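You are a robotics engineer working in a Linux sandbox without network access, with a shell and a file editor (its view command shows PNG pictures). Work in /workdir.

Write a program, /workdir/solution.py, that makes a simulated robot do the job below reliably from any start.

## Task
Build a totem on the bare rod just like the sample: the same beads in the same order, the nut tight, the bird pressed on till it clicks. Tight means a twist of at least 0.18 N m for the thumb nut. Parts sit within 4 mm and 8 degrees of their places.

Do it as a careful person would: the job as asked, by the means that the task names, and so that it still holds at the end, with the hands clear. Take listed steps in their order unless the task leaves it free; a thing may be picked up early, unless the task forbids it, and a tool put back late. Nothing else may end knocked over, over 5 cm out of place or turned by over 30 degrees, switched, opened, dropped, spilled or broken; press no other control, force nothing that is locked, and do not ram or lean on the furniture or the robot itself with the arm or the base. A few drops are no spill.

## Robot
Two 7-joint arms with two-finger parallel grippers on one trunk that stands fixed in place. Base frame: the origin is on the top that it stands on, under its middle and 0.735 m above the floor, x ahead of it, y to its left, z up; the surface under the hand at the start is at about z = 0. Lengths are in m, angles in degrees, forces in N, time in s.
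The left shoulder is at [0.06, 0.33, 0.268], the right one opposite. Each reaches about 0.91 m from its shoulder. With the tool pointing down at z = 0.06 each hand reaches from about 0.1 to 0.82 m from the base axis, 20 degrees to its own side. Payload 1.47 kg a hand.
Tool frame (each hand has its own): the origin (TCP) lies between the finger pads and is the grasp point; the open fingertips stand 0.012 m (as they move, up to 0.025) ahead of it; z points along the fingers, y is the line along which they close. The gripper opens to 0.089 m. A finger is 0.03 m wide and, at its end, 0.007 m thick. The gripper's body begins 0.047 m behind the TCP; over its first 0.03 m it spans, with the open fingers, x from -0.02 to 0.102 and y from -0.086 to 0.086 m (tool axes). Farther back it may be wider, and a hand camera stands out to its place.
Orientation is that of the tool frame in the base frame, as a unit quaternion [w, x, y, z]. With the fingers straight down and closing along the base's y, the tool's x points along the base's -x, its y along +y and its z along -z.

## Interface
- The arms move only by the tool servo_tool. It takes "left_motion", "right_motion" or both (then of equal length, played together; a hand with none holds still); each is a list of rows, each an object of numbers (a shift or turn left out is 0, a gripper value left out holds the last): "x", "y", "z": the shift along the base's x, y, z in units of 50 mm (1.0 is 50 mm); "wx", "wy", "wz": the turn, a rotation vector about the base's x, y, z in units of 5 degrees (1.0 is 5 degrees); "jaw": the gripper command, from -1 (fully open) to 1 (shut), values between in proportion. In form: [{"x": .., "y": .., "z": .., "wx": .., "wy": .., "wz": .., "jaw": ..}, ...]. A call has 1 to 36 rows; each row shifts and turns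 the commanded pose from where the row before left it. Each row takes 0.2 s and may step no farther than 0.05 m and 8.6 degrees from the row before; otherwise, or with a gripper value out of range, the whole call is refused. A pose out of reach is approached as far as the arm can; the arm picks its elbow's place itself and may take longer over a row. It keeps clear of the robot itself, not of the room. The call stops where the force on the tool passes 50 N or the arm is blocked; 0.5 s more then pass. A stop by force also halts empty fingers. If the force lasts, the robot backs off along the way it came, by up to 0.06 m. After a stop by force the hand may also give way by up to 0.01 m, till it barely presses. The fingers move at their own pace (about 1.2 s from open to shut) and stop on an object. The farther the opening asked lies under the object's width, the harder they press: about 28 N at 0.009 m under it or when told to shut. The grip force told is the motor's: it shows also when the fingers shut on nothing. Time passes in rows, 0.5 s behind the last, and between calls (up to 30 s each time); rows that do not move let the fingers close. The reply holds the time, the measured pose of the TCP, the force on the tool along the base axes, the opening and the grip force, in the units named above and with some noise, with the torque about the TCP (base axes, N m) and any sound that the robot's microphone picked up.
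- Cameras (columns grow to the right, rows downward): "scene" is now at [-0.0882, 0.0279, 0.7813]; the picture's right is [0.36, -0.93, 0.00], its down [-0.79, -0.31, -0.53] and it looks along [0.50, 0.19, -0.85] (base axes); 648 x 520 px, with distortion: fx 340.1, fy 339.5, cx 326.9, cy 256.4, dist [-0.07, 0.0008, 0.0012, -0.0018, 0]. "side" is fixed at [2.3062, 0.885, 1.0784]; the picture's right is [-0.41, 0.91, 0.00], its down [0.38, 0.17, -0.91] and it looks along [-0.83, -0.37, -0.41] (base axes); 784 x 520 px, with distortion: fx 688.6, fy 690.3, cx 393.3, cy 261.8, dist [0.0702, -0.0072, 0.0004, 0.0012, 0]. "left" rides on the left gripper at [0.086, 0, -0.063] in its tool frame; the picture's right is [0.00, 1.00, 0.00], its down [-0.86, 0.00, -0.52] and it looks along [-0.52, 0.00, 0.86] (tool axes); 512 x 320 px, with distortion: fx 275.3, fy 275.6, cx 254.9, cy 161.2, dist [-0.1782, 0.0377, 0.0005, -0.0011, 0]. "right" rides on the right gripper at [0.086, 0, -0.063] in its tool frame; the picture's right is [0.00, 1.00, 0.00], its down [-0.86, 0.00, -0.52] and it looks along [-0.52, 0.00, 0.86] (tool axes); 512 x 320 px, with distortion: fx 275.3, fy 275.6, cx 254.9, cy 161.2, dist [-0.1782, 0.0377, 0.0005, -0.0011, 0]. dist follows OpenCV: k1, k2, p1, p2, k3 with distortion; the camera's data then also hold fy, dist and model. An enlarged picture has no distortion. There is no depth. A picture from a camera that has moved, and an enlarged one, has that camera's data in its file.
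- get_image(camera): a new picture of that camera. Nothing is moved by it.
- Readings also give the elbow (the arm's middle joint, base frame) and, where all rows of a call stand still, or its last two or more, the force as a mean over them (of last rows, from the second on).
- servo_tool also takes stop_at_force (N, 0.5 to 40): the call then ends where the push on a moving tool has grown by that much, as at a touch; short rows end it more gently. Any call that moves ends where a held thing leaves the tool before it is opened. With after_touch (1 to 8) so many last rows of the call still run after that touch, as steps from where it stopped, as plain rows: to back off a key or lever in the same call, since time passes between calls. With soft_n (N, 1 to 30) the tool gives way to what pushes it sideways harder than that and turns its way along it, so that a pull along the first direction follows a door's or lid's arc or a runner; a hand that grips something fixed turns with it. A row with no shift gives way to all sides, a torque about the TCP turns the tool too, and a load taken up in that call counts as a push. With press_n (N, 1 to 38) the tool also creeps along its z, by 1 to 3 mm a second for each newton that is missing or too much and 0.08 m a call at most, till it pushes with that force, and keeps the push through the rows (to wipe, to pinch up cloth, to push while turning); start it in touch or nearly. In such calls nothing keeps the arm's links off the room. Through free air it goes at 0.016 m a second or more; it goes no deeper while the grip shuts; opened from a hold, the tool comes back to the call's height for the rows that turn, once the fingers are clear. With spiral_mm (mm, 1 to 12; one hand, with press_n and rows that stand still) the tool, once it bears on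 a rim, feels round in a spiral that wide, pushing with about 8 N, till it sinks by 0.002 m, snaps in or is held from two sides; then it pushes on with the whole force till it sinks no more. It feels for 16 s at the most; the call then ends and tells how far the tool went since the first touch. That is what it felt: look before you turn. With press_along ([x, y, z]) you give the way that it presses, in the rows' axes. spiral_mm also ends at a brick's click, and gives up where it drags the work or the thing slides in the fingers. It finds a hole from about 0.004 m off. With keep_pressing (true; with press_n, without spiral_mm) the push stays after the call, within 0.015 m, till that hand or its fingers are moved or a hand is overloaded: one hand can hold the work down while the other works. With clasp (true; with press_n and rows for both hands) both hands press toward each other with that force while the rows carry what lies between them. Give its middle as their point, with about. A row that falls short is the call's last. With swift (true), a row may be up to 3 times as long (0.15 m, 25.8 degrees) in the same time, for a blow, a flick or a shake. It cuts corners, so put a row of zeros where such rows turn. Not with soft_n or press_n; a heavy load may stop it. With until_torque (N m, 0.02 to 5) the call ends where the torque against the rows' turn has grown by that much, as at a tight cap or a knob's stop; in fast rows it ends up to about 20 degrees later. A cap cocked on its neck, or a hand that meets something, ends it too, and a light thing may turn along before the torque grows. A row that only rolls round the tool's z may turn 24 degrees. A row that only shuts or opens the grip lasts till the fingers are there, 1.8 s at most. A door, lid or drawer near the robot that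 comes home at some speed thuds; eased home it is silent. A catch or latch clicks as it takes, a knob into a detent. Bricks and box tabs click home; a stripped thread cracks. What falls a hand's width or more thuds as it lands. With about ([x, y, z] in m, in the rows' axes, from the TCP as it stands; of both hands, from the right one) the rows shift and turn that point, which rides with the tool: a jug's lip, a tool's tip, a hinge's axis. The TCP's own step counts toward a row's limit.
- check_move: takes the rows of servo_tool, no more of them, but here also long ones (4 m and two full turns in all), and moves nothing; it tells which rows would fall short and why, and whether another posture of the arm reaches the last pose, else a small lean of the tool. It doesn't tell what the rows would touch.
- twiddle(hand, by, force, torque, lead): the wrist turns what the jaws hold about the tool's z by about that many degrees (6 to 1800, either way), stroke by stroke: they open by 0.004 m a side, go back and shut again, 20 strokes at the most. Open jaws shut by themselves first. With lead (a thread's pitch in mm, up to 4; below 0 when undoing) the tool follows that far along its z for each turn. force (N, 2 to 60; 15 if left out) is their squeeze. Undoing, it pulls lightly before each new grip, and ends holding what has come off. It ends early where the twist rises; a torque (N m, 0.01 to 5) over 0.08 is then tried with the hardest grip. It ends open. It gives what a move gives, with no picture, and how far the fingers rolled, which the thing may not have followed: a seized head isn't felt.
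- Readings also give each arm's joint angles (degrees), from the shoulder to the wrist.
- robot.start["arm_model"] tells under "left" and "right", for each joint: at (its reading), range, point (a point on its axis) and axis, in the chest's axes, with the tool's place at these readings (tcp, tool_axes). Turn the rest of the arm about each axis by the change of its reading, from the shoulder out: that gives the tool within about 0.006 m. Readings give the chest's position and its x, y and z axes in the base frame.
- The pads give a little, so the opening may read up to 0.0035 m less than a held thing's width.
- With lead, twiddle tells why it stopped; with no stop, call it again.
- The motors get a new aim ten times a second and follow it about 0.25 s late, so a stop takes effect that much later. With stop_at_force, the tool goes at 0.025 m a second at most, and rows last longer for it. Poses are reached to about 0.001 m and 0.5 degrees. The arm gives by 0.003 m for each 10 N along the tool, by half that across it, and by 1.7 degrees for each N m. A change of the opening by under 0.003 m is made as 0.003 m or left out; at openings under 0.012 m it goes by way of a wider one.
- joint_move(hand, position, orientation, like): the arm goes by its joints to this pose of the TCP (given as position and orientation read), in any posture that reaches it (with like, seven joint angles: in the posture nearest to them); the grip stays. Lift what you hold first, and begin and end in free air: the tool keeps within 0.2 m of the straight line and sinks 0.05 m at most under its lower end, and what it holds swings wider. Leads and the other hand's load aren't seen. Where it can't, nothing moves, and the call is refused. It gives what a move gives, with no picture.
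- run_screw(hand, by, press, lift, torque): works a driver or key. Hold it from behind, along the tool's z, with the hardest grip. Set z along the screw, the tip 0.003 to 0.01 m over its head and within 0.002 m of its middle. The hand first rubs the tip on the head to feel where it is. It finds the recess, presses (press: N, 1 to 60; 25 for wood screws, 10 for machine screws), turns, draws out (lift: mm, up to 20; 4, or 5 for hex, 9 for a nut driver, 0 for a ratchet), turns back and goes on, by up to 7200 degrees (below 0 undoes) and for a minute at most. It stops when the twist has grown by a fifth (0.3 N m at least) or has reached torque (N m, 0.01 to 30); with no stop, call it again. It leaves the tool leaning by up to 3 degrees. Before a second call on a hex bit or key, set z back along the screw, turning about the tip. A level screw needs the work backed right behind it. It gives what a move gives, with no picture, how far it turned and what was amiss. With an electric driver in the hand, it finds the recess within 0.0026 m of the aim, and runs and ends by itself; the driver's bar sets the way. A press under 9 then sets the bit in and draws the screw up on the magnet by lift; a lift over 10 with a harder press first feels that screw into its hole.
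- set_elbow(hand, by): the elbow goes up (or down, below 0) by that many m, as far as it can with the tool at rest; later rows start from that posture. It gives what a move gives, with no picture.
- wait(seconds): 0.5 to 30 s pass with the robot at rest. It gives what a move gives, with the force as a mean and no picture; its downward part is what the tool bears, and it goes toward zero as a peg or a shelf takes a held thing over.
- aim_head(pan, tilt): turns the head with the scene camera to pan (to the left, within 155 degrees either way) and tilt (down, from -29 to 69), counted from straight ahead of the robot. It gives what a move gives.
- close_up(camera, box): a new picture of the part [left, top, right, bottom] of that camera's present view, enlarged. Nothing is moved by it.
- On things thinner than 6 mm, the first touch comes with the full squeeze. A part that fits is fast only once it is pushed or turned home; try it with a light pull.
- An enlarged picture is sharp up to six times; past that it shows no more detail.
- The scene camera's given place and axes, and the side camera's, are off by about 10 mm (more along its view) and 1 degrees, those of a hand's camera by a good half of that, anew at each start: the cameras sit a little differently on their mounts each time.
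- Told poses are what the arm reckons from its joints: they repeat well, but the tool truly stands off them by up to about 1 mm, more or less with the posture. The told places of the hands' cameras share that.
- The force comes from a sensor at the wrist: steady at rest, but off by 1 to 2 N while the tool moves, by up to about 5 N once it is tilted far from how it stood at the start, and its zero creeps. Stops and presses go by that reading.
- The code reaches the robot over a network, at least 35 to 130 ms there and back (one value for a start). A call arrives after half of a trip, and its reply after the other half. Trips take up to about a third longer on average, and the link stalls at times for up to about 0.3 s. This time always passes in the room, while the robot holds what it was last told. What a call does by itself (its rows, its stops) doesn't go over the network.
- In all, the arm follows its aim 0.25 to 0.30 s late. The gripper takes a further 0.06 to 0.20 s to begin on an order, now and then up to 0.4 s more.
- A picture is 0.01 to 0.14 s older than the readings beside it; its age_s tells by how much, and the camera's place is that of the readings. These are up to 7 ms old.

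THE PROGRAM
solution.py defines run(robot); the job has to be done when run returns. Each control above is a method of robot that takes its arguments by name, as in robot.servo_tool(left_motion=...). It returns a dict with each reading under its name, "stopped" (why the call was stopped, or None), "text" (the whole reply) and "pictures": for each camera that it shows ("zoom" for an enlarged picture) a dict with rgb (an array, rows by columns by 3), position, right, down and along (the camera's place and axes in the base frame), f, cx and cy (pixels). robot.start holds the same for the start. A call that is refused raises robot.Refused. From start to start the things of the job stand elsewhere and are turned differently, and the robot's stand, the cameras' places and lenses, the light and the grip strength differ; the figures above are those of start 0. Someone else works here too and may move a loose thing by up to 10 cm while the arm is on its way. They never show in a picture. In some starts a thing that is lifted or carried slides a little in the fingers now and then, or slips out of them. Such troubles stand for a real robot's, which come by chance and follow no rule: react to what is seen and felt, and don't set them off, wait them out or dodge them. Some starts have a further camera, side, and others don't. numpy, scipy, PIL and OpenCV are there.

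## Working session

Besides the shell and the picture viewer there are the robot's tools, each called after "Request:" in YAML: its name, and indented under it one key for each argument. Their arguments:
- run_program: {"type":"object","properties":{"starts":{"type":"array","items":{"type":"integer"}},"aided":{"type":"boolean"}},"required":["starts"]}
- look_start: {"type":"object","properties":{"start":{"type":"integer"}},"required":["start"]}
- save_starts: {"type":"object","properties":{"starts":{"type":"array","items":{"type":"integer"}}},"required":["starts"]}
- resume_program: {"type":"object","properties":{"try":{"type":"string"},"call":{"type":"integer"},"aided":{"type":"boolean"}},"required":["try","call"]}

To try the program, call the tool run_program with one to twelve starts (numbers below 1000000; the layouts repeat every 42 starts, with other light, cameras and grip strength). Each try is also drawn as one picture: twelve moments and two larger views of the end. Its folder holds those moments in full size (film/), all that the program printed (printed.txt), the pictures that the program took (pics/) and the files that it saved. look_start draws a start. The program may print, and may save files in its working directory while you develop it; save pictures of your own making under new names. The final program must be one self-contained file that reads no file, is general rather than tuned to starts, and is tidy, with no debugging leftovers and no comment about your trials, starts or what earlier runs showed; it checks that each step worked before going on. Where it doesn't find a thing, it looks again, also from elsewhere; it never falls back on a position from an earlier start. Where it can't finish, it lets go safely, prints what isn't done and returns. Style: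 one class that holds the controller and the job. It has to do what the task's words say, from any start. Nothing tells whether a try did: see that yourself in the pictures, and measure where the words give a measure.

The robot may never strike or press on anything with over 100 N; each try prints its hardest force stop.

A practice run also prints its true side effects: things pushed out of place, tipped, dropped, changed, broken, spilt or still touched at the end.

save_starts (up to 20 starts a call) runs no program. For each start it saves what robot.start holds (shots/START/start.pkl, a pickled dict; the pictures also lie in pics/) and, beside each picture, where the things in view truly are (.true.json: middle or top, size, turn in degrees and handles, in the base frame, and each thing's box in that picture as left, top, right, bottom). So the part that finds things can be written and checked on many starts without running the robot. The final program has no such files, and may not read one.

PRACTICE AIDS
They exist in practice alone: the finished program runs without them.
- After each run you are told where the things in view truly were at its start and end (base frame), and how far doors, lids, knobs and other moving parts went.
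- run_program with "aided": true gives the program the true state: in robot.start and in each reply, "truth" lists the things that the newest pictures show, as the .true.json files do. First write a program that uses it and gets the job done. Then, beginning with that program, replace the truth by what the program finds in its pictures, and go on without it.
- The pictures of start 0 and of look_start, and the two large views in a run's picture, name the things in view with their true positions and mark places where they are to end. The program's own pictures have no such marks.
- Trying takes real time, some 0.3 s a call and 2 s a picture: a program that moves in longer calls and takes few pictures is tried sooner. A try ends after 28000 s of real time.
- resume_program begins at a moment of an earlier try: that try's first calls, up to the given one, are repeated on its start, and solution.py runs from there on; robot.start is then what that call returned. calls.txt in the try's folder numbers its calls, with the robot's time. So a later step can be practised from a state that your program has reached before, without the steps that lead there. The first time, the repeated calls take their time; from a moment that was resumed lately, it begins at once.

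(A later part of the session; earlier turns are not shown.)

View /tmp/m.png

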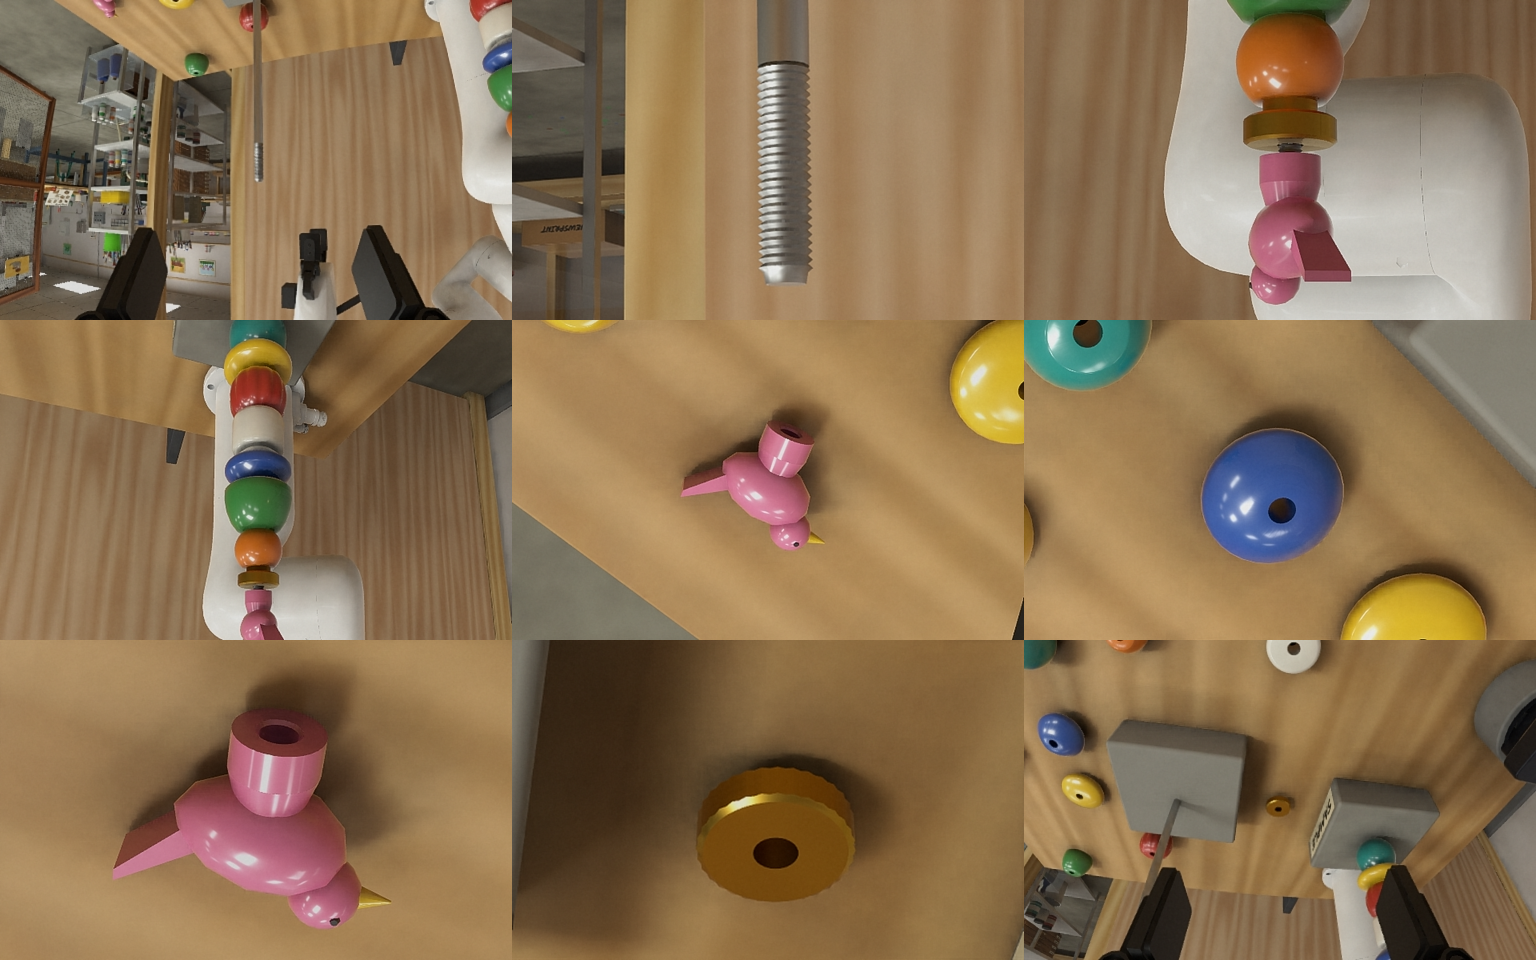

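```bash
cd /workdir; cat > dev/kin.py <<'E'
import numpy as np, pickle, cv2
from scipy.spatial.transform import Rotation as Rot
def load(s): return pickle.load(open(f'/workdir/shots/{s}/start.pkl','rb'))
def Rq(q): return Rot.from_quat([q[1],q[2],q[3],q[0]]).as_matrix()
def chain(m,q):
    T=np.eye(4); out=[]
    for p,a,d in zip(m['point'],m['axis'],np.radians(np.array(q)-m['at'])):
        a=np.array(a)/np.linalg.norm(a); R=Rot.from_rotvec(a*d).as_matrix()
        S=np.eye(4);S[:3,:3]=R;S[:3,3]=np.array(p)-R@p
        T=T@S; out.append(T)
    return out
def proj(pic,P):
    P=np.atleast_2d(P); C=np.array([pic['right'],pic['down'],pic['along']])
    q=(P-pic['position'])@C.T
    x,y=q[:,0]/q[:,2],q[:,1]/q[:,2]
    if 'dist' in pic:
        k1,k2,p1,p2,k3=pic['dist']; r2=x*x+y*y; k=1+k1*r2+k2*r2*r2
        x,y=x*k+2*p1*x*y+p2*(r2+2*x*x),y*k+p1*(r2+2*y*y)+2*p2*x*y
    return np.c_[pic['f']*x+pic['cx'],pic.get('fy',pic['f'])*y+pic['cy']],q[:,2]
if __name__=='__main__':
    np.set_printoptions(precision=4,suppress=True,linewidth=150)
    for s in (0,12,5):
      for h in ('left','right'):
        m=load(s)['arm_model'][h]; Ts=chain(m,np.zeros(7))
        print(s,h)
        print(np.array([np.r_[T[:3,:3]@p+T[:3,3],T[:3,:3]@a] for T,p,a in zip(Ts,m['point'],m['axis'])]))
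        T=Ts[-1]; print(T[:3,:3]@m['tcp']+T[:3,3],(T[:3,:3]@np.array(m['tool_axes']).T).T.ravel())
        if s: break
E
python3 dev/kin.py; python3 - <<'E'
import sys; sys.path.insert(0,'/workdir/dev')
from kin import *
for s in range(0,42):
    d=load(s); print(s,d['left_joint angles'],d['right_joint angles'], np.round(d['pictures']['side']['position'],2))
E
```

```text
0 left
[[ 0.06    0.33    0.      0.      0.     -1.    ]
 [ 0.06    0.33    0.     -0.0001  1.     -0.    ]
 [ 0.0601  0.33    0.293  -0.     -0.     -1.    ]
 [ 0.1125  0.3301  0.293   0.      1.     -0.    ]
 [ 0.0351  0.3301  0.6356 -0.0001 -0.     -1.    ]
 [ 0.0351  0.3301  0.6356  0.      1.     -0.    ]
 [-0.0409  0.33    0.7326 -0.     -0.0001 -1.    ]]
[-0.0409  0.3301  0.8824] [-1.      0.      0.     -0.     -1.      0.0001  0.      0.0001  1.    ]
0 right
[[ 0.06   -0.33    0.      0.      0.      1.    ]
 [ 0.06   -0.33    0.      0.      1.     -0.    ]
 [ 0.06   -0.33    0.293  -0.0001  0.      1.    ]
 [ 0.1125 -0.3299  0.2931  0.0001  1.     -0.    ]
 [ 0.035  -0.3299  0.6355 -0.      0.0001  1.    ]
 [ 0.035  -0.3299  0.6355  0.0001  1.     -0.0001]
 [-0.041  -0.3299  0.7325 -0.0001  0.0001  1.    ]]
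[-0.0409 -0.3299  0.8823] [-1.     -0.     -0.0001  0.     -1.      0.0001 -0.0001  0.0001  1.    ]
12 left
[[ 0.06    0.33    0.      0.      0.     -1.    ]
 [ 0.06    0.33    0.     -0.0001  1.     -0.    ]
 [ 0.06    0.33    0.293  -0.     -0.     -1.    ]
 [ 0.1125  0.33    0.2931 -0.0001  1.     -0.    ]
 [ 0.035   0.33    0.6356 -0.0001 -0.0001 -1.    ]
 [ 0.035   0.33    0.6356 -0.0002  1.      0.    ]
 [-0.041   0.33    0.7326 -0.0001  0.     -1.    ]]
[-0.0409  0.33    0.8824] [-1.     -0.0002  0.0001  0.0002 -1.      0.0001  0.0001 -0.      1.    ]
5 left
[[ 0.06    0.33    0.      0.      0.     -1.    ]
 [ 0.06    0.33    0.     -0.      1.     -0.    ]
 [ 0.06    0.33    0.293  -0.      0.     -1.    ]
 [ 0.1125  0.33    0.293  -0.      1.     -0.0001]
 [ 0.035   0.33    0.6356 -0.0001 -0.0002 -1.    ]
 [ 0.035   0.33    0.6356 -0.0001  1.     -0.0001]
 [-0.0409  0.33    0.7326 -0.0002 -0.0001 -1.    ]]
[-0.0409  0.3301  0.8824] [-1.     -0.0001  0.0002  0.0001 -1.      0.0001  0.0002  0.0001  1.    ]
0 [53.6, -57.3, -37.9, 124.9, -32.1, 103.6, -157.6] [104.6, -37.0, -89.4, 111.3, -38.9, 73.4, -151.7] [2.31 0.88 1.08]
1 [-68.7, -15.2, -2.5, 114.4, -0.7, 80.8, 108.9] [34.9, 36.1, -49.2, 81.4, 27.5, 75.0, 164.2] [ 4.35 -0.84  1.18]
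2 [-70.5, -9.2, 51.9, 108.9, 7.4, 76.9, 159.4] [104.7, -35.5, -82.1, 98.5, -35.2, 87.5, -153.8] [-3.92 -2.33  0.83]
3 [-39.3, -22.6, 23.6, 131.0, 9.4, 70.0, 159.3] [23.5, 5.2, 13.9, 105.6, -1.3, 69.4, -142.2] [-4.27 -2.73  0.85]
4 [-65.9, -25.1, 50.6, 120.2, 19.7, 77.1, 157.3] [21.9, 6.3, 10.5, 88.1, -1.2, 85.6, -147.6] [-5.42 -4.03  1.42]
5 [-50.1, -28.9, 41.0, 131.9, 19.6, 71.8, 160.8] [34.6, -9.7, 5.1, 114.6, 0.9, 75.1, -140.6] [1.33 0.4  1.16]
6 [-45.5, -36.9, 26.6, 133.3, 15.8, 80.9, 153.8] [30.0, 9.4, 10.9, 87.2, -1.8, 83.5, -139.0] [1.62 0.18 1.25]
7 [-51.9, -24.0, 14.8, 124.6, 6.1, 78.8, 140.4] [34.4, 10.9, 7.6, 91.5, -1.5, 77.8, -137.9] [2.05 1.2  0.77]
8 [75.5, -43.7, -60.6, 122.0, -37.2, 84.5, -152.5] [32.6, 11.1, 9.7, 91.6, -1.9, 77.5, -137.5] [1.61 0.04 1.47]
9 [-41.4, -24.9, 22.2, 133.0, 9.7, 70.5, 155.7] [36.5, -6.9, 5.1, 106.5, 0.6, 80.3, -138.6] [ 1.88 -0.25  1.39]
10 [-60.4, -23.8, 25.1, 127.2, 10.3, 74.8, 140.1] [46.3, 5.5, 3.7, 98.8, -0.4, 75.6, -129.9] [ 2.49 -3.44  0.88]
11 [65.3, -54.0, -34.9, 127.7, -28.0, 99.5, -142.0] [31.4, 9.4, 9.3, 98.3, -1.6, 72.5, -138.9] [0.44 1.13 1.5 ]
12 [-54.1, -12.9, 28.1, 112.2, 6.1, 79.3, 152.3] [33.7, 11.6, 8.3, 80.6, -1.7, 87.9, -138.0] [0.03 1.41 0.83]
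13 [-44.1, -21.3, 12.3, 124.2, 4.6, 76.6, 146.4] [43.2, 1.7, 4.2, 102.1, -0.1, 76.2, -132.5] [ 0.65 -5.36  0.86]
14 [-51.1, -40.5, 21.2, 129.0, 13.7, 89.6, 145.3] [42.7, 2.2, 5.0, 105.0, -0.2, 72.8, -132.3] [ 4.7  -1.09  1.56]
15 [74.3, -52.1, -48.0, 117.7, -36.6, 100.4, -147.6] [30.4, 10.5, 11.1, 82.5, -2.0, 87.2, -138.5] [-3.78 -2.39  1.32]
16 [67.5, -34.7, -39.6, 127.0, -21.5, 81.7, -143.4] [35.7, -8.4, 4.9, 108.0, 0.7, 80.4, -139.6] [1.45 0.12 1.58]
17 [35.5, 36.5, -50.2, 81.2, 28.1, 75.3, 163.8] [37.7, -7.7, 3.5, 108.3, 0.5, 79.4, -138.9] [-0.09 -5.09  1.5 ]
18 [69.7, -49.0, -36.6, 123.0, -27.1, 98.6, -140.8] [53.5, -19.0, -15.5, 116.7, -5.1, 81.7, -140.4] [0.83 0.51 1.45]
19 [-36.5, -25.7, 22.8, 124.6, 9.8, 79.5, 162.5] [27.5, 5.0, 10.1, 98.2, -0.9, 77.0, -142.2] [ 2.77 -2.46  0.81]
20 [-47.4, -12.3, 28.9, 112.6, 5.9, 78.2, 159.7] [28.9, 5.7, 9.2, 92.3, -0.9, 82.1, -141.9] [ 2.66 -3.03  0.99]
21 [-61.4, -30.6, 30.1, 122.7, 14.9, 84.5, 143.6] [46.4, 6.6, 4.4, 98.2, -0.5, 75.2, -129.1] [2.09 0.94 1.6 ]
22 [59.3, -47.0, -34.8, 131.8, -24.7, 89.7, -145.9] [37.3, -6.3, 4.7, 110.6, 0.7, 75.6, -138.1] [ 2.6  -1.97  1.34]
23 [-72.5, -21.9, 45.2, 126.3, 16.3, 70.2, 144.9] [34.6, 11.7, 7.9, 86.7, -1.6, 81.6, -137.4] [-0.72 -4.59  1.38]
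24 [61.3, -66.8, -24.6, 141.7, -23.0, 102.0, -134.0] [5.3, 19.2, 32.6, 87.2, -10.6, 76.6, -141.2] [-0.33 -5.09  1.24]
25 [-56.0, -20.8, 25.7, 121.3, 9.1, 77.7, 146.3] [45.5, 5.2, 4.4, 99.0, -0.4, 75.7, -130.0] [-0.01 -5.28  1.59]
26 [-51.4, -34.2, 25.9, 131.7, 14.5, 79.9, 148.1] [26.4, 5.5, 11.3, 88.6, -1.1, 86.1, -142.3] [ 2.4  -3.57  1.1 ]
27 [-51.4, -18.0, 27.6, 112.4, 8.3, 83.8, 154.1] [32.1, 11.4, 10.4, 83.8, -2.2, 85.0, -137.6] [ 2.39 -0.66  0.71]
28 [55.6, -39.7, -47.2, 132.0, -28.6, 79.0, -158.2] [29.1, 6.9, 9.7, 87.5, -1.2, 85.7, -141.2] [ 2.6  -2.08  1.4 ]
29 [72.5, -35.9, -44.5, 115.6, -24.2, 91.5, -146.6] [37.0, -8.5, 3.7, 114.8, 0.6, 73.8, -139.6] [ 3.86 -0.34  1.45]
30 [34.5, -32.1, -17.7, 130.5, -9.4, 80.5, -159.0] [28.1, 1.7, 6.8, 96.3, -0.2, 82.0, -145.0] [-4.07 -3.4   1.  ]
31 [-50.3, -38.8, 22.3, 126.1, 13.7, 90.5, 147.5] [28.1, 7.3, 11.2, 87.7, -1.4, 85.2, -140.8] [ 1.66 -4.41  1.55]
32 [-36.8, -30.4, 11.5, 130.2, 6.0, 79.7, 152.1] [78.4, -46.6, -54.0, 120.5, -36.0, 91.1, -145.8] [1.87 1.23 0.82]
33 [58.2, -53.3, -31.3, 127.1, -25.1, 100.8, -146.7] [29.2, 8.7, 11.4, 94.9, -1.8, 76.6, -139.2] [-0.41 -5.07  1.01]
34 [86.0, -49.8, -61.6, 114.1, -42.4, 93.9, -147.6] [27.8, -2.1, 4.1, 112.3, 0.1, 69.7, -148.1] [-0.13 -5.37  1.36]
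35 [-45.4, -14.1, 25.2, 124.1, 6.4, 68.7, 156.7] [32.0, 11.3, 10.2, 95.2, -2.1, 73.7, -137.4] [1.32 0.32 1.39]
36 [46.5, -32.5, -25.5, 128.3, -13.6, 81.9, -153.6] [47.1, -15.4, -8.9, 112.9, -2.4, 82.3, -141.2] [ 2.33 -3.8   0.86]
37 [66.4, -55.7, -34.3, 126.4, -28.4, 102.3, -141.2] [15.1, 20.4, 24.4, 81.1, -8.4, 80.2, -140.4] [1.3  0.31 1.49]
38 [58.0, -23.8, -20.4, 121.0, -8.1, 81.4, -139.5] [59.9, -25.3, -21.7, 118.4, -9.2, 85.4, -139.2] [ 1.98 -4.71  1.35]
39 [-83.9, -22.2, 62.1, 120.7, 20.6, 71.4, 149.4] [19.1, 17.9, 6.9, 86.4, -2.2, 75.8, -153.7] [-4.19 -2.47  1.41]
40 [-74.7, -20.0, 49.6, 112.6, 15.2, 80.9, 150.6] [22.8, 6.6, 15.9, 103.1, -1.9, 70.5, -140.8] [ 1.93 -0.17  1.2 ]
41 [-43.5, -8.2, 29.3, 113.2, 4.2, 74.1, 164.5] [23.8, 12.9, 15.8, 85.0, -3.5, 82.6, -140.3] [1.68 0.09 1.19]
```

```bash
cd /workdir; cat > dev/carve.py <<'E'
import sys; sys.path.insert(0,'/workdir/dev')
from kin import *
import json
g=np.stack(np.meshgrid(np.arange(-.2,.2,.006),np.arange(-.16,.16,.006),np.arange(-.16,.92,.006),indexing='ij'),-1)
zr={0:(-.16,.07),1:(-.07,.22),2:(.16,.37),3:(.22,.52),4:(.42,.70),5:(.56,.76)}
out=[]
views=[]
for s in range(42):
    d=load(s)
    for c in('scene','side'):
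        p=d['pictures'][c]
        if np.linalg.norm(p['position']-[.2,0,.3])/p['f']>0.0036: continue
        hsv=cv2.cvtColor(p['rgb'],cv2.COLOR_RGB2HSV)
        m=(hsv[...,1]<55)&(hsv[...,2]>125)
        views.append((d,p,m))
print(len(views))
for h in('left','right'):
    sh=np.array([.06,.33 if h=='left' else -.33,0])
    F=np.zeros(g.shape[:3])
    for L,(a,b) in zr.items():
        sel=(g[...,2]>=a)&(g[...,2]<=b); P=g[sel]+sh
        n=np.zeros(len(P));k=np.zeros(len(P))
        for d,p,m in views:
            M=d['arm_model'][h]
            T=chain(M,d[h+'_joint angles'])[L]@np.linalg.inv(chain(M,np.zeros(7))[L])
            uv,z=proj(p,P@T[:3,:3].T+T[:3,3]+[0,0,.268])
            u,v=np.round(uv).astype(int).T; ok=(z>.1)&(u>=0)&(v>=0)&(u<m.shape[1])&(v<m.shape[0])
            n+=ok; k[ok]+=m[v[ok],u[ok]]
        f=np.where(n>8,k/np.maximum(n,1),0)
        F[sel]=np.maximum(F[sel],f)
    for ax in (1,0):
        im=(np.clip((F.max(ax)-.55)/.4,0,1)*255).astype(np.uint8).T[::-1]
        im=cv2.cvtColor(cv2.resize(im,None,fx=6,fy=6,interpolation=cv2.INTER_NEAREST),cv2.COLOR_GRAY2BGR)
        x0=200 if ax==1 else 160
        for x in range(-150,200,50): cv2.line(im,(x+x0,0),(x+x0,1080),(0,0,255) if x==0 else (0,120,0),1)
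        for z in range(-100,900,100): cv2.line(im,(0,920-z),(400,920-z),(0,120,0),1); cv2.putText(im,str(z),(0,918-z),0,.4,(0,255,255))
        out.append(im)
cv2.imwrite('/tmp/m.png',np.hstack(out))
E
python3 dev/carve.py
```

```text
38/workdir/dev/carve.py:27: RuntimeWarning: invalid value encountered in cast
  u,v=np.round(uv).astype(int).T; ok=(z>.1)&(u>=0)&(v>=0)&(u<m.shape[1])&(v<m.shape[0])
```

View /tmp/m.png

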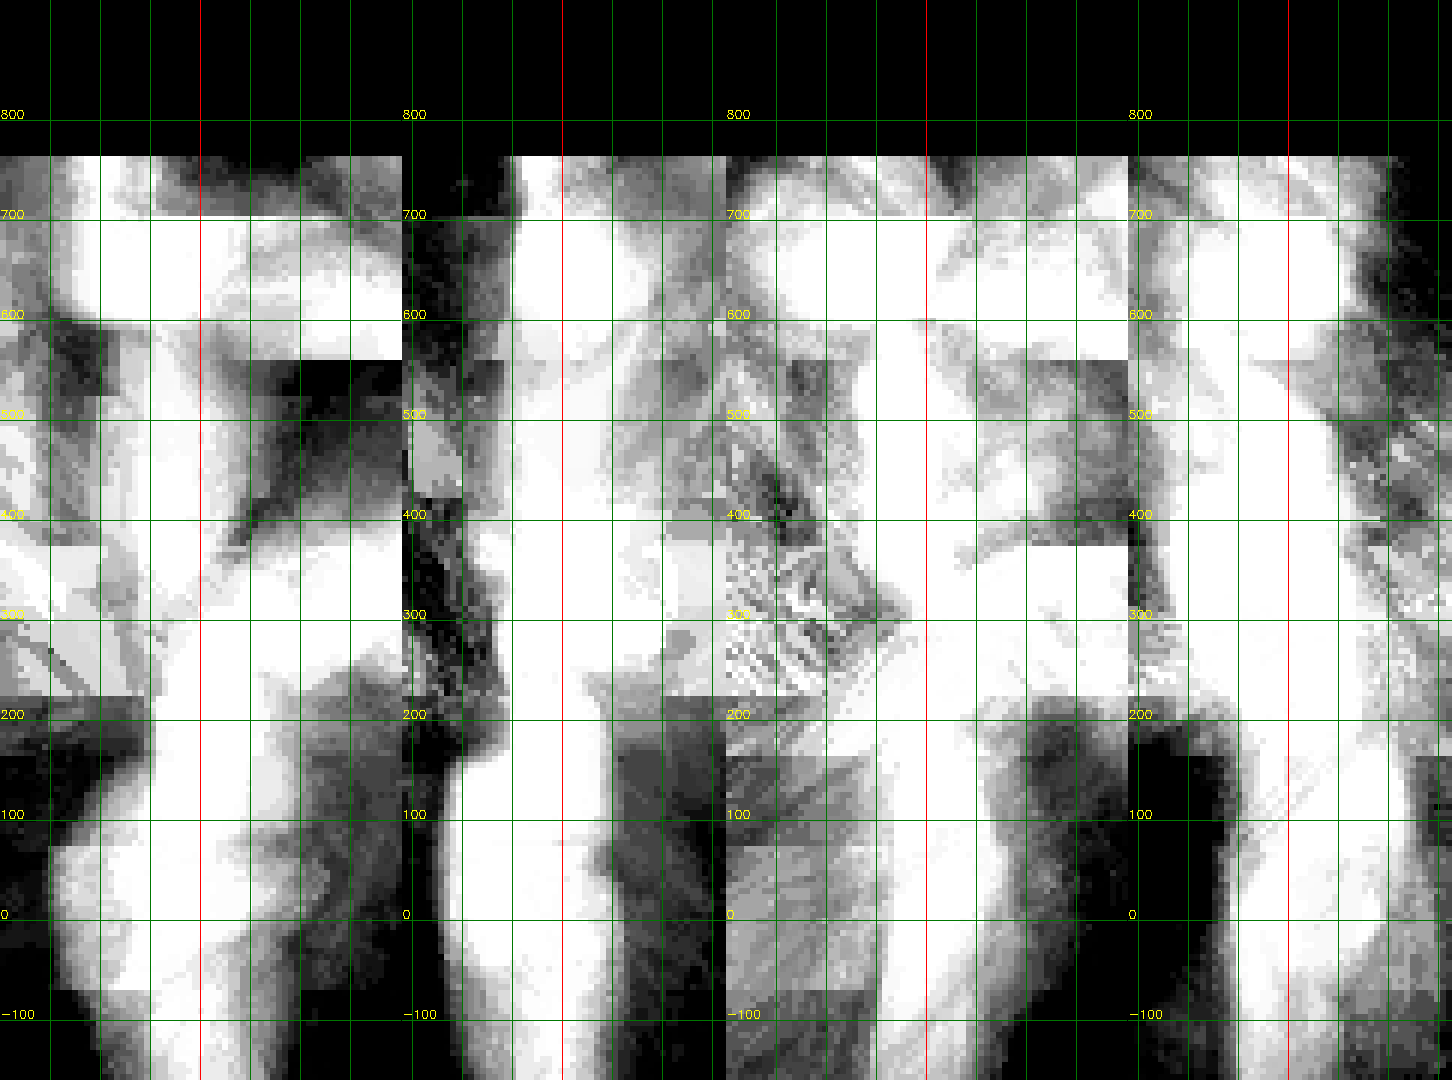

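```bash
cd /workdir; cat > dev/ovl.py <<'E'
import sys; sys.path.insert(0,'/workdir/dev')
from kin import *
CAPS=[(0,(0,0,-.25),(0,0,0),.058),(0,(0,0,0),(0,.02,0),.056),
(1,(0,.078,0),(0,.078,.125),.054),(1,(0,.07,.125),(0,0,.13),.056),(1,(0,0,.13),(0,0,.21),.052),
(2,(0,0,.21),(.0525,-.025,.293),.052),(2,(.0525,-.035,.293),(.0525,0,.293),.052),
(3,(.0525,.06,.293),(-.025,.055,.375),.048),(3,(-.025,.05,.375),(-.025,0,.39),.048),(3,(-.025,0,.39),(-.025,0,.5),.047),
(4,(-.025,0,.5),(-.025,-.05,.58),.042),(4,(-.025,-.05,.58),(-.025,-.05,.6356),.042),
(5,(-.025,-.02,.6356),(-.025,.03,.6356),.045),(5,(-.025,.02,.6356),(-.101,0,.6356),.045),(5,(-.101,0,.625),(-.101,0,.73),.045)]
def draw(p,d,k=1):
    im=cv2.resize(p['rgb'],None,fx=k,fy=k,interpolation=cv2.INTER_CUBIC)
    for h in('left','right'):
        M=load(0)['arm_model'][h]; sg=-1 if h=='left' else 1
        Ts=[a@np.linalg.inv(b) for a,b in zip(chain(M,d[h+'_joint angles']),chain(M,np.zeros(7)))]
        for L in range(6):
          mask=np.zeros(im.shape[:2],np.uint8)
          for l,a,b,r in CAPS:
            if l!=L: continue
            P=np.linspace(a,b,12)*[1,sg,1]+[.06,-.33*sg,0]
            uv,z=proj(p,P@Ts[L][:3,:3].T+Ts[L][:3,3]+[0,0,.268])
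            for (u,v),zz in zip(uv,z):
                if zz>.12 and abs(u)<3000 and abs(v)<3000: cv2.circle(mask,(int((u+.5)*k),int((v+.5)*k)),int(r/zz*p['f']*k),255,-1)
          cv2.drawContours(im,cv2.findContours(mask,cv2.RETR_EXTERNAL,cv2.CHAIN_APPROX_NONE)[0],-1,[(255,0,0),(0,160,0),(0,0,255)][L%3],1)
    return im
if __name__=='__main__':
    ims=[]
    for s,c in((12,'side'),(11,'side'),(37,'side'),(5,'side')):
        d=load(s); ims.append(draw(d['pictures'][c],d))
    cv2.imwrite('/tmp/m.png',np.vstack([np.hstack(ims[:2]),np.hstack(ims[2:])])[:,:,::-1])
E
python3 dev/ovl.py
```

```text
(no output)
```

View /tmp/m.png

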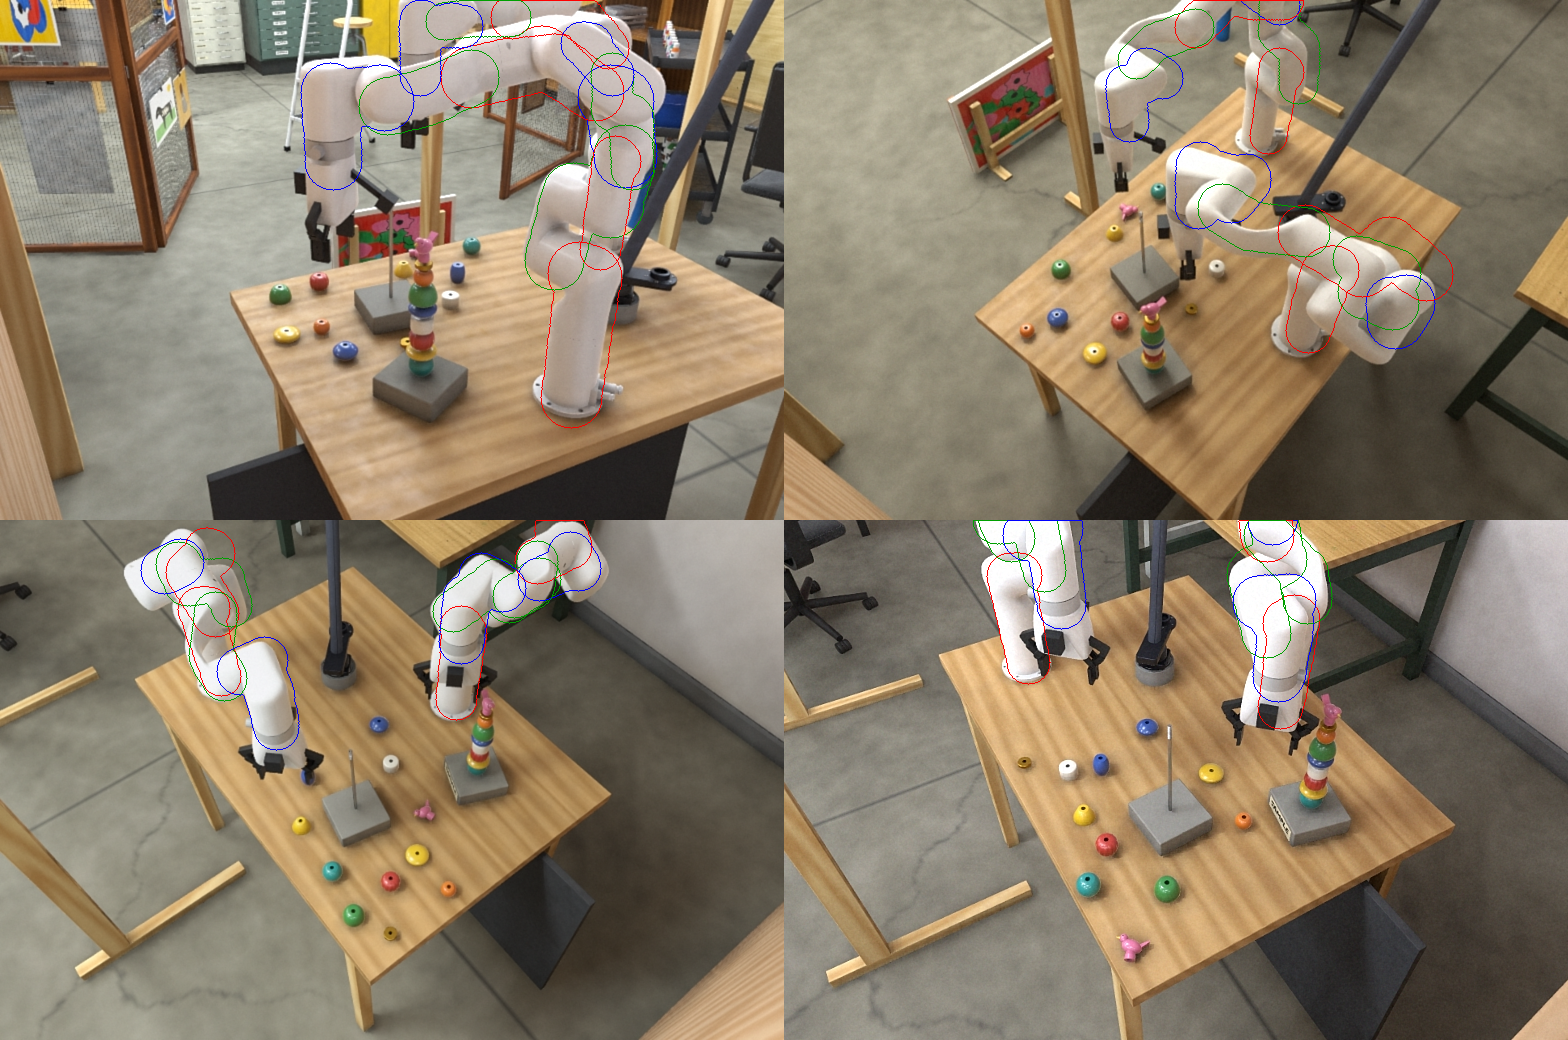

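```bash
cd /workdir; cat > dev/xlib.py <<'E'
import numpy as np, cv2, pickle
from scipy.spatial.transform import Rotation as Rot
np.set_printoptions(precision=4,suppress=True,linewidth=160)
def Rq(q): return Rot.from_quat([q[1],q[2],q[3],q[0]]).as_matrix()
def qR(R):
    x,y,z,w=Rot.from_matrix(R).as_quat(); return [w,x,y,z]
def down(yaw=0,tilt=0):
    return Rot.from_euler('z',yaw,degrees=True).as_matrix()@Rot.from_euler('y',180-tilt,degrees=True).as_matrix()
class X:
    def __init__(s,robot):
        s.r=robot; s.last=robot.start; s.log=[]; s.verbose=True
    def pose(s,h): return np.array(s.last[h+'_position']),Rq(s.last[h+'_orientation'])
    def note(s,h,r,what=''):
        prev={k:v for k,v in s.last.items() if k not in('pictures','text','arm_model','truth')}
        s.last=r
        s.log.append((what,h,prev,{k:v for k,v in r.items() if k!='pictures'})); pickle.dump(s.log,open('log.pkl','wb'))
        std=('t:','left_','right_','chest','head pan','left joints allow','right joints allow','truth')
        extra=[l for l in r['text'].split('\n') if not l.startswith(std)]
        if s.verbose or extra: print(what,h[0],r['t'],r[h+'_position'],'q',np.round(r[h+'_joint angles']).astype(int),'F',r[h+'_wrist_force'],'T',r[h+'_ft_torque'],'o',r[h+'_opening'],r[h+'_grasp_force'],extra or '')
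        return r
    def go(s,h,p=None,R=None,jaw=None,step=.04,d=None,hold=0,**kw):
        p0,R0=s.pose(h)
        if R is None:R=R0
        if p is None:p=p0+(0 if d is None else np.array(d))
        d=np.array(p)-p0; w=Rot.from_matrix(R@R0.T).as_rotvec(degrees=True)
        n=int(max(1,np.ceil(np.linalg.norm(d)/step),np.ceil(np.linalg.norm(w)/8)))
        row=dict(zip(('x','y','z','wx','wy','wz'),[*(d/n/.05),*(w/n/5)]))
        if jaw is not None: row['jaw']=jaw
        return s.note(h,s.r.servo_tool(**{h+'_motion':[row]*n+[dict(x=0)]*hold},**kw),'go')
    def jaw(s,h,opening):
        return s.note(h,s.r.servo_tool(**{h+'_motion':[dict(jaw=float(np.clip(1-2*opening/.0888,-1,1)))]}),'jaw')
    def jm(s,h,p,R,like):
        return s.note(h,s.r.joint_move(hand=h,position=list(map(float,p)),orientation=list(map(float,qR(R))),like=list(map(float,like))),'jm')
    def save(s,name,pic):
        cv2.imwrite(name+'.png',pic['rgb'][:,:,::-1]); pickle.dump((pic,{k:v for k,v in s.last.items() if k!='pictures'}),open(name+'.pkl','wb'))
    def shot(s,c,name):
        r=s.r.get_image(camera=c); s.save(name,r['pictures'][c]); return r
    def truth(s,c='side'):
        r=s.r.get_image(camera=c); return {t['name'].split()[0]:t for t in r['truth']}
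    def zoom(s,h,P,half,name):
        if h in('left','right'):
            p,R=s.pose(h)
            C=R@np.array([[0,-.8557,-.5174],[1,0,0],[0,-.5174,.8557]])
            q=C.T@(np.array(P)-p-R@np.array([.086,0,-.063]))
            x,y=q[:2]/q[2]; k=1-.178*(x*x+y*y)
            u,v=255+275*x*k,161+275*y*k; W,H=512,320
        else:
            c=s.r.start['pictures'][h] if not hasattr(s,'cams') else s.cams[h]; q=np.array([c['right'],c['down'],c['along']])@(np.array(P)-c['position'])
            u,v=c['cx']+c['f']*q[0]/q[2],c['cy']+c['f']*q[1]/q[2]; H,W=c['rgb'].shape[:2]
        r=s.r.close_up(camera=h,box=[int(np.clip(a,0,b)) for a,b in zip([u-half,v-half*H/W,u+half,v+half*H/W],[W,H,W,H])])
        s.save(name,r['pictures']['zoom'])
    def campose(s,P,yaw,pitch,dist):
        R=down(yaw,pitch-31.2)
        a=R@np.array([-.5174,0,.8557])
        return np.array(P)-a*dist-R@np.array([.086,0,-.063]),R
E
cat > dev/e.py <<'E'
def run(robot):
    x=X(robot)
    x.go('left',d=[0,0,.11]); x.go('right',d=[0,-.2,.06])
    x.jm('left',[.5,.2,.44],down(180),[16,0,0,90,0,90,0])
    x.shot('side','a0')
    x.jm('right',*x.campose([.5,.2,.5],90,90,.33),[0,0,0,130,-70,60,-90])
    x.shot('right','a1')
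    x.go('left',R=down(135)); x.go('left',R=down(90)); x.shot('right','a2')
    x.jaw('left',.045); x.shot('right','a3')
    x.jaw('left',.02); x.shot('right','a4')
    x.go('left',R=down(180)); x.shot('right','a5')
    x.jaw('left',.089)
    x.go('right',*x.campose([.3,.25,.55],100,90,.55)); x.shot('right','a6')
    x.shot('side','a7')
    x.verbose=False
    x.jm('left',[.5,.2,.44],down(90),[16,0,0,90,0,90,90])
    for i in range(5): x.go('left',d=[0,-.05,0])
    for i in range(3): x.go('left',d=[0,0,0],hold=8)
    x.note('left',robot.set_elbow(hand='left',by=-.05),'elbow')
    for i in range(3): x.go('left',d=[0,0,0],hold=8)
    for i in range(5): x.go('left',d=[0,.05,0])
    x.jm('left',[.5,.2,.44],down(90),[16,0,0,90,0,90,90])
    for i in range(8): x.go('left',R=down(90-15*(i+1)))
    for i in range(8): x.go('left',R=down(-30+15*(i+1)))
    x.jm('left',[.5,.2,.44],down(90),[16,0,0,90,0,90,90])
    for i in range(4): x.go('left',R=down(90,15*(i+1)))
    for i in range(4): x.go('left',R=down(90,60-15*(i+1)))
    for i in range(4): x.go('left',d=[-.05,0,0])
    for i in range(4): x.go('left',d=[0.05,0,.03])
E
cat dev/xlib.py dev/e.py > solution.py
cat > dev/mont.py <<'E'
import sys,cv2,numpy as np,glob
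d=sys.argv[1]; cols=int(sys.argv[2]); names=sys.argv[3:]
if not d.startswith('/'): d=sorted(glob.glob(f'/workdir/runs/{d}*'))[-1]
fs=[f for n in names for f in sorted(glob.glob(f'{d}/{n}.png'))]
ims=[]
for f in fs:
    a=cv2.imread(f); k=min(512/a.shape[1],320/a.shape[0]); a=cv2.resize(a,None,fx=k,fy=k,interpolation=cv2.INTER_AREA)
    t=np.zeros((320,512,3),np.uint8); t[:a.shape[0],:a.shape[1]]=a[:320,:512]; cv2.putText(t,f.split('/')[-1][:-4],(3,16),0,.6,(0,0,255),2); ims.append(t)
while len(ims)%cols: ims.append(ims[0]*0)
M=np.vstack([np.hstack(ims[i:i+cols]) for i in range(0,len(ims),cols)])
if M.shape[1]>1600: M=cv2.resize(M,None,fx=1600/M.shape[1],fy=1600/M.shape[1],interpolation=cv2.INTER_AREA)
cv2.imwrite('/tmp/m.png',M)
E
```

```text
(no output)
```

Request:
run_program:
  starts: [12]

```text
start 12: the program ran to its end; ended at 91 s after 71 calls; force stops 0; side effects: none; picture: runs/007_start12/film.png
truly, at the start (base frame, m): totem stand middle [0.462, 0.175, 0.144], turned -139.0 degrees; ball bead middle [0.364, -0.179, 0.02], turned -121.0 degrees; saucer bead middle [0.638, 0.333, 0.009], turned -121.0 degrees; melon bead middle [0.661, 0.121, 0.018], turned -158.0 degrees; drum bead middle [0.347, 0.095, 0.015], turned -139.0 degrees; diamond bead middle [0.495, 0.355, 0.015], turned -150.0 degrees; bell bead middle [0.723, 0.198, 0.017], turned -29.0 degrees; berry bead middle [0.578, 0.29, 0.014], turned -35.0 degrees; thumb nut middle [0.388, 0.281, 0.007], turned 144.0 degrees; bird finial middle [0.487, -0.112, 0.012], turned -67.0 degrees; sample totem middle [0.32, 0.411, 0.163], turned 74.0 degrees; cone bead middle [0.495, -0.014, 0.016], turned 45.0 degrees; barrel bead middle [0.361, -0.021, 0.023], turned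 45.0 degrees
truly, at the end (base frame, m): totem stand middle [0.462, 0.175, 0.144], turned -139.0 degrees; ball bead middle [0.364, -0.179, 0.02], turned -121.0 degrees; saucer bead middle [0.638, 0.333, 0.009], turned -121.0 degrees; melon bead middle [0.661, 0.121, 0.018], turned -158.0 degrees; drum bead middle [0.347, 0.095, 0.015], turned -139.0 degrees; diamond bead middle [0.495, 0.355, 0.015], turned -150.0 degrees; bell bead middle [0.723, 0.198, 0.017], turned -29.0 degrees; berry bead middle [0.578, 0.29, 0.014], turned -35.0 degrees; thumb nut middle [0.388, 0.281, 0.007], turned 144.0 degrees; bird finial middle [0.487, -0.112, 0.012], turned -67.0 degrees
go l 1.2 [0.4491, 0.4905, 0.4386] q [-54  -8  28  90   4  97 154] F [0.2, 0.2, -0.9] T [-0.04, 0.04, 0.0] o 0.0888 0.1 
go r 3.1 [0.4617, -0.183, 0.4225] q [  22   -7   -1   92    0   94 -160] F [0.1, 0.0, -0.1] T [0.01, 0.02, -0.02] o 0.0888 0.0 
jm l 6.6 [0.5, 0.2001, 0.4398] q [-14   1  31  81   0  98  17] F [0.3, 0.3, 0.1] T [-0.05, 0.04, 0.0] o 0.0888 0.0 
jm r 12.6 [0.5003, -0.0319, 0.5414] q [ 2 -3 10 90 58 81 99] F [-0.4, 0.3, -0.2] T [0.04, -0.03, -0.03] o 0.0888 0.0 
go l 14.6 [0.4999, 0.1997, 0.4396] q [-14   1  31  81   0  98 -28] F [0.2, 0.2, -0.5] T [-0.03, 0.05, 0.0] o 0.0888 0.0 
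go l 16.4 [0.5002, 0.2, 0.4405] q [-13   1  30  80   0  99 -73] F [-0.2, 0.1, -0.3] T [-0.02, -0.02, 0.0] o 0.0888 0.0 
jaw l 17.9 [0.5002, 0.1999, 0.4402] q [-13   1  30  80   0  99 -73] F [0.3, 0.1, -0.5] T [-0.02, 0.05, 0.0] o 0.0449 0.1 
jaw l 19.3 [0.5002, 0.1999, 0.4403] q [-13   1  30  80   0  99 -73] F [0.0, 0.1, -0.2] T [-0.01, 0.02, 0.01] o 0.0196 0.2 
go l 22.5 [0.5001, 0.2006, 0.4397] q [-11   1  28  81   0  98  17] F [0.2, 0.3, -0.3] T [-0.06, 0.03, -0.01] o 0.0196 0.1 
jaw l 24.5 [0.5, 0.2003, 0.4396] q [-11   1  28  81   0  98  16] F [0.2, 0.1, -0.4] T [-0.05, 0.04, 0.0] o 0.0888 0.0 
go r 26.3 [0.3779, -0.1944, 0.5918] q [ -6 -15  -8  92  60 117  90] F [-0.9, 0.1, 0.0] T [0.03, -0.07, -0.09] o 0.0888 0.2 
go l 34.4 [0.4991, -0.0336, 0.4396] q [ 27  47  76  21 -60 125 -39] F [0.4, -0.2, -0.8] T [0.02, 0.06, 0.0] o 0.0888 0.1 ['left hand out of reach, approached as far as the arm can: row 2 (row 2: the arm is stretched; short by 0.017 m and 0.0 degrees)']
elbow l 42.9 [0.4994, -0.0333, 0.4397] q [ 29  47  68  18 -56 125 -41] F [0.1, -0.2, -0.4] T [0.02, 0.02, 0.0] o 0.0888 0.0 ['left hand out of reach, approached as far as the arm can: row 1']
go l 91.3 [0.487, 0.1998, 0.5522] q [ -1  33  85  20 -58 140 -59] F [-0.1, 0.1, -0.7] T [-0.03, -0.01, -0.01] o 0.0888 0.2 ['left hand out of reach, approached as far as the arm can: row 2 (row 2: the arm is stretched; short by 0.015 m and 0.0 degrees)']
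```

```bash
cd /workdir; python3 dev/mont.py 007 3 a1 a2 a3 a4 a5 a6; python3 - <<'E'
import pickle,numpy as np
L=pickle.load(open('/workdir/runs/007_start12/log.pkl','rb'))
for w,h,a,b in L[11:]:
    print(w,b['t'],b[h+'_position'],b[h+'_joint angles'])
E
```

```text
jm 29.2 [0.4997, 0.2008, 0.4406] [-44.7, 49.6, 117.4, 76.4, -50.8, 119.5, -37.4]
go 30.2 [0.4997, 0.1496, 0.4403] [-36.3, 46.5, 111.7, 72.4, -49.3, 117.8, -34.8]
go 31.3 [0.5004, 0.1002, 0.4403] [-25.3, 45.3, 106.1, 66.1, -50.2, 117.9, -32.3]
go 32.3 [0.4996, 0.0497, 0.44] [-13.0, 44.0, 98.5, 58.3, -50.8, 117.8, -31.1]
go 33.3 [0.5009, 0.0013, 0.4398] [3.4, 44.4, 89.0, 45.0, -53.7, 119.8, -31.9]
go 34.4 [0.4991, -0.0336, 0.4396] [26.6, 47.1, 75.5, 20.6, -60.0, 125.0, -39.1]
go 36.9 [0.4995, -0.0331, 0.4398] [26.5, 47.1, 75.6, 20.6, -60.0, 125.0, -39.1]
go 39.3 [0.4995, -0.0331, 0.4398] [26.5, 47.1, 75.6, 20.6, -60.0, 125.0, -39.1]
go 41.7 [0.4995, -0.0331, 0.4398] [26.5, 47.1, 75.6, 20.6, -60.0, 125.0, -39.1]
elbow 42.9 [0.4994, -0.0333, 0.4397] [29.3, 46.8, 68.2, 17.6, -55.5, 124.8, -40.9]
go 45.4 [0.4998, -0.0332, 0.4397] [29.2, 46.8, 68.2, 17.5, -55.5, 124.8, -40.9]
go 47.8 [0.4998, -0.0332, 0.4397] [29.2, 46.8, 68.2, 17.5, -55.5, 124.8, -40.9]
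go 50.2 [0.4998, -0.0332, 0.4397] [29.2, 46.8, 68.2, 17.5, -55.5, 124.8, -40.9]
go 51.5 [0.4991, 0.0167, 0.4399] [-3.3, 39.6, 84.3, 51.8, -44.6, 115.2, -33.6]
go 52.6 [0.4986, 0.0666, 0.4402] [-19.7, 38.1, 93.4, 63.1, -42.0, 112.7, -34.9]
go 53.6 [0.4995, 0.1163, 0.4404] [-33.4, 37.2, 99.9, 70.4, -39.8, 111.2, -38.2]
go 54.7 [0.4996, 0.1662, 0.4399] [-44.6, 39.5, 107.4, 75.8, -40.9, 111.8, -40.7]
go 55.7 [0.4994, 0.2168, 0.4396] [-54.0, 41.4, 112.2, 79.3, -41.5, 112.5, -44.4]
jm 56.7 [0.4999, 0.1997, 0.4406] [-44.8, 49.4, 117.3, 76.6, -50.7, 119.2, -37.4]
go 57.8 [0.5001, 0.2005, 0.4401] [-43.9, 50.9, 118.5, 76.4, -52.3, 120.4, -51.2]
go 58.8 [0.4998, 0.2003, 0.4399] [-42.0, 53.3, 120.7, 76.2, -55.0, 122.6, -65.3]
go 59.8 [0.5001, 0.1998, 0.4397] [-41.0, 54.5, 121.8, 76.2, -56.7, 123.7, -79.2]
go 60.9 [0.4998, 0.1997, 0.4403] [-39.4, 56.6, 123.9, 76.0, -59.1, 125.7, -93.0]
go 61.9 [0.4997, 0.2001, 0.4401] [-38.1, 57.4, 124.6, 75.1, -60.1, 127.2, -107.2]
go 63.0 [0.4997, 0.2002, 0.4405] [-36.7, 59.5, 126.7, 74.9, -62.3, 128.9, -121.5]
go 64.0 [0.4996, 0.1998, 0.4405] [-35.8, 60.1, 127.5, 74.9, -63.6, 130.0, -136.0]
go 65.0 [0.5001, 0.2003, 0.4399] [-34.5, 62.2, 129.7, 74.9, -65.8, 131.6, -149.8]
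go 66.1 [0.5, 0.2004, 0.4402] [-36.1, 60.4, 127.8, 75.2, -63.7, 129.7, -135.9]
go 67.2 [0.5005, 0.2, 0.4399] [-36.8, 59.5, 126.7, 75.3, -62.6, 128.8, -121.4]
go 68.2 [0.5004, 0.2004, 0.4401] [-38.1, 57.4, 124.4, 74.9, -60.1, 127.2, -107.6]
go 69.2 [0.5, 0.2004, 0.4399] [-39.4, 56.6, 123.8, 75.8, -59.0, 125.8, -92.9]
go 70.3 [0.5006, 0.1999, 0.4398] [-40.8, 54.4, 121.6, 75.8, -56.6, 123.9, -79.3]
go 71.3 [0.5006, 0.2, 0.4399] [-41.9, 53.4, 120.7, 76.2, -55.3, 122.7, -65.1]
go 72.4 [0.5003, 0.1999, 0.4402] [-43.6, 51.0, 118.5, 76.4, -52.5, 120.6, -51.1]
go 73.4 [0.5002, 0.2003, 0.4399] [-45.0, 49.6, 117.4, 76.8, -50.8, 119.1, -37.2]
jm 74.3 [0.5002, 0.2003, 0.4399] [-45.0, 49.6, 117.4, 76.8, -50.8, 119.2, -37.3]
go 75.5 [0.5003, 0.2005, 0.4402] [-34.8, 41.2, 106.3, 70.8, -55.0, 126.7, -41.5]
go 76.5 [0.5003, 0.2, 0.44] [-22.3, 36.4, 93.5, 67.3, -61.6, 133.5, -45.6]
go 77.5 [0.5003, 0.2003, 0.4403] [-10.0, 36.4, 83.3, 66.1, -71.7, 141.1, -49.5]
go 78.6 [0.5001, 0.2005, 0.44] [-1.2, 36.8, 73.5, 68.8, -80.7, 146.4, -54.3]
go 79.6 [0.4997, 0.1998, 0.44] [-10.1, 36.3, 83.4, 66.3, -71.5, 141.1, -49.3]
go 80.7 [0.5001, 0.2003, 0.4401] [-22.0, 36.2, 93.0, 66.9, -61.3, 133.6, -46.2]
go 81.9 [0.4995, 0.1996, 0.4401] [-35.3, 40.5, 105.8, 71.1, -54.2, 126.1, -41.9]
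go 82.9 [0.4995, 0.1996, 0.4404] [-46.4, 47.6, 115.9, 77.3, -48.6, 117.5, -38.3]
go 84.0 [0.4496, 0.2005, 0.4403] [-54.1, 50.3, 125.1, 87.7, -45.6, 117.7, -31.7]
go 85.0 [0.4002, 0.2004, 0.4398] [-60.1, 52.5, 132.6, 96.1, -41.6, 117.8, -26.0]
go 86.1 [0.3497, 0.2007, 0.4396] [-63.8, 55.4, 139.7, 103.2, -37.7, 118.6, -19.7]
go 87.1 [0.2997, 0.1997, 0.4396] [-66.7, 57.4, 146.0, 108.9, -32.8, 119.0, -13.9]
go 88.1 [0.3501, 0.2001, 0.4699] [-62.1, 51.2, 139.7, 95.7, -36.4, 121.9, -21.3]
go 89.2 [0.3997, 0.2003, 0.5003] [-55.5, 44.0, 131.0, 80.4, -39.6, 124.7, -30.1]
go 90.2 [0.4498, 0.2002, 0.5302] [-41.4, 35.9, 115.2, 59.5, -42.8, 128.7, -41.3]
go 91.3 [0.487, 0.1998, 0.5522] [-1.1, 33.4, 84.8, 20.0, -58.4, 140.0, -58.6]
```

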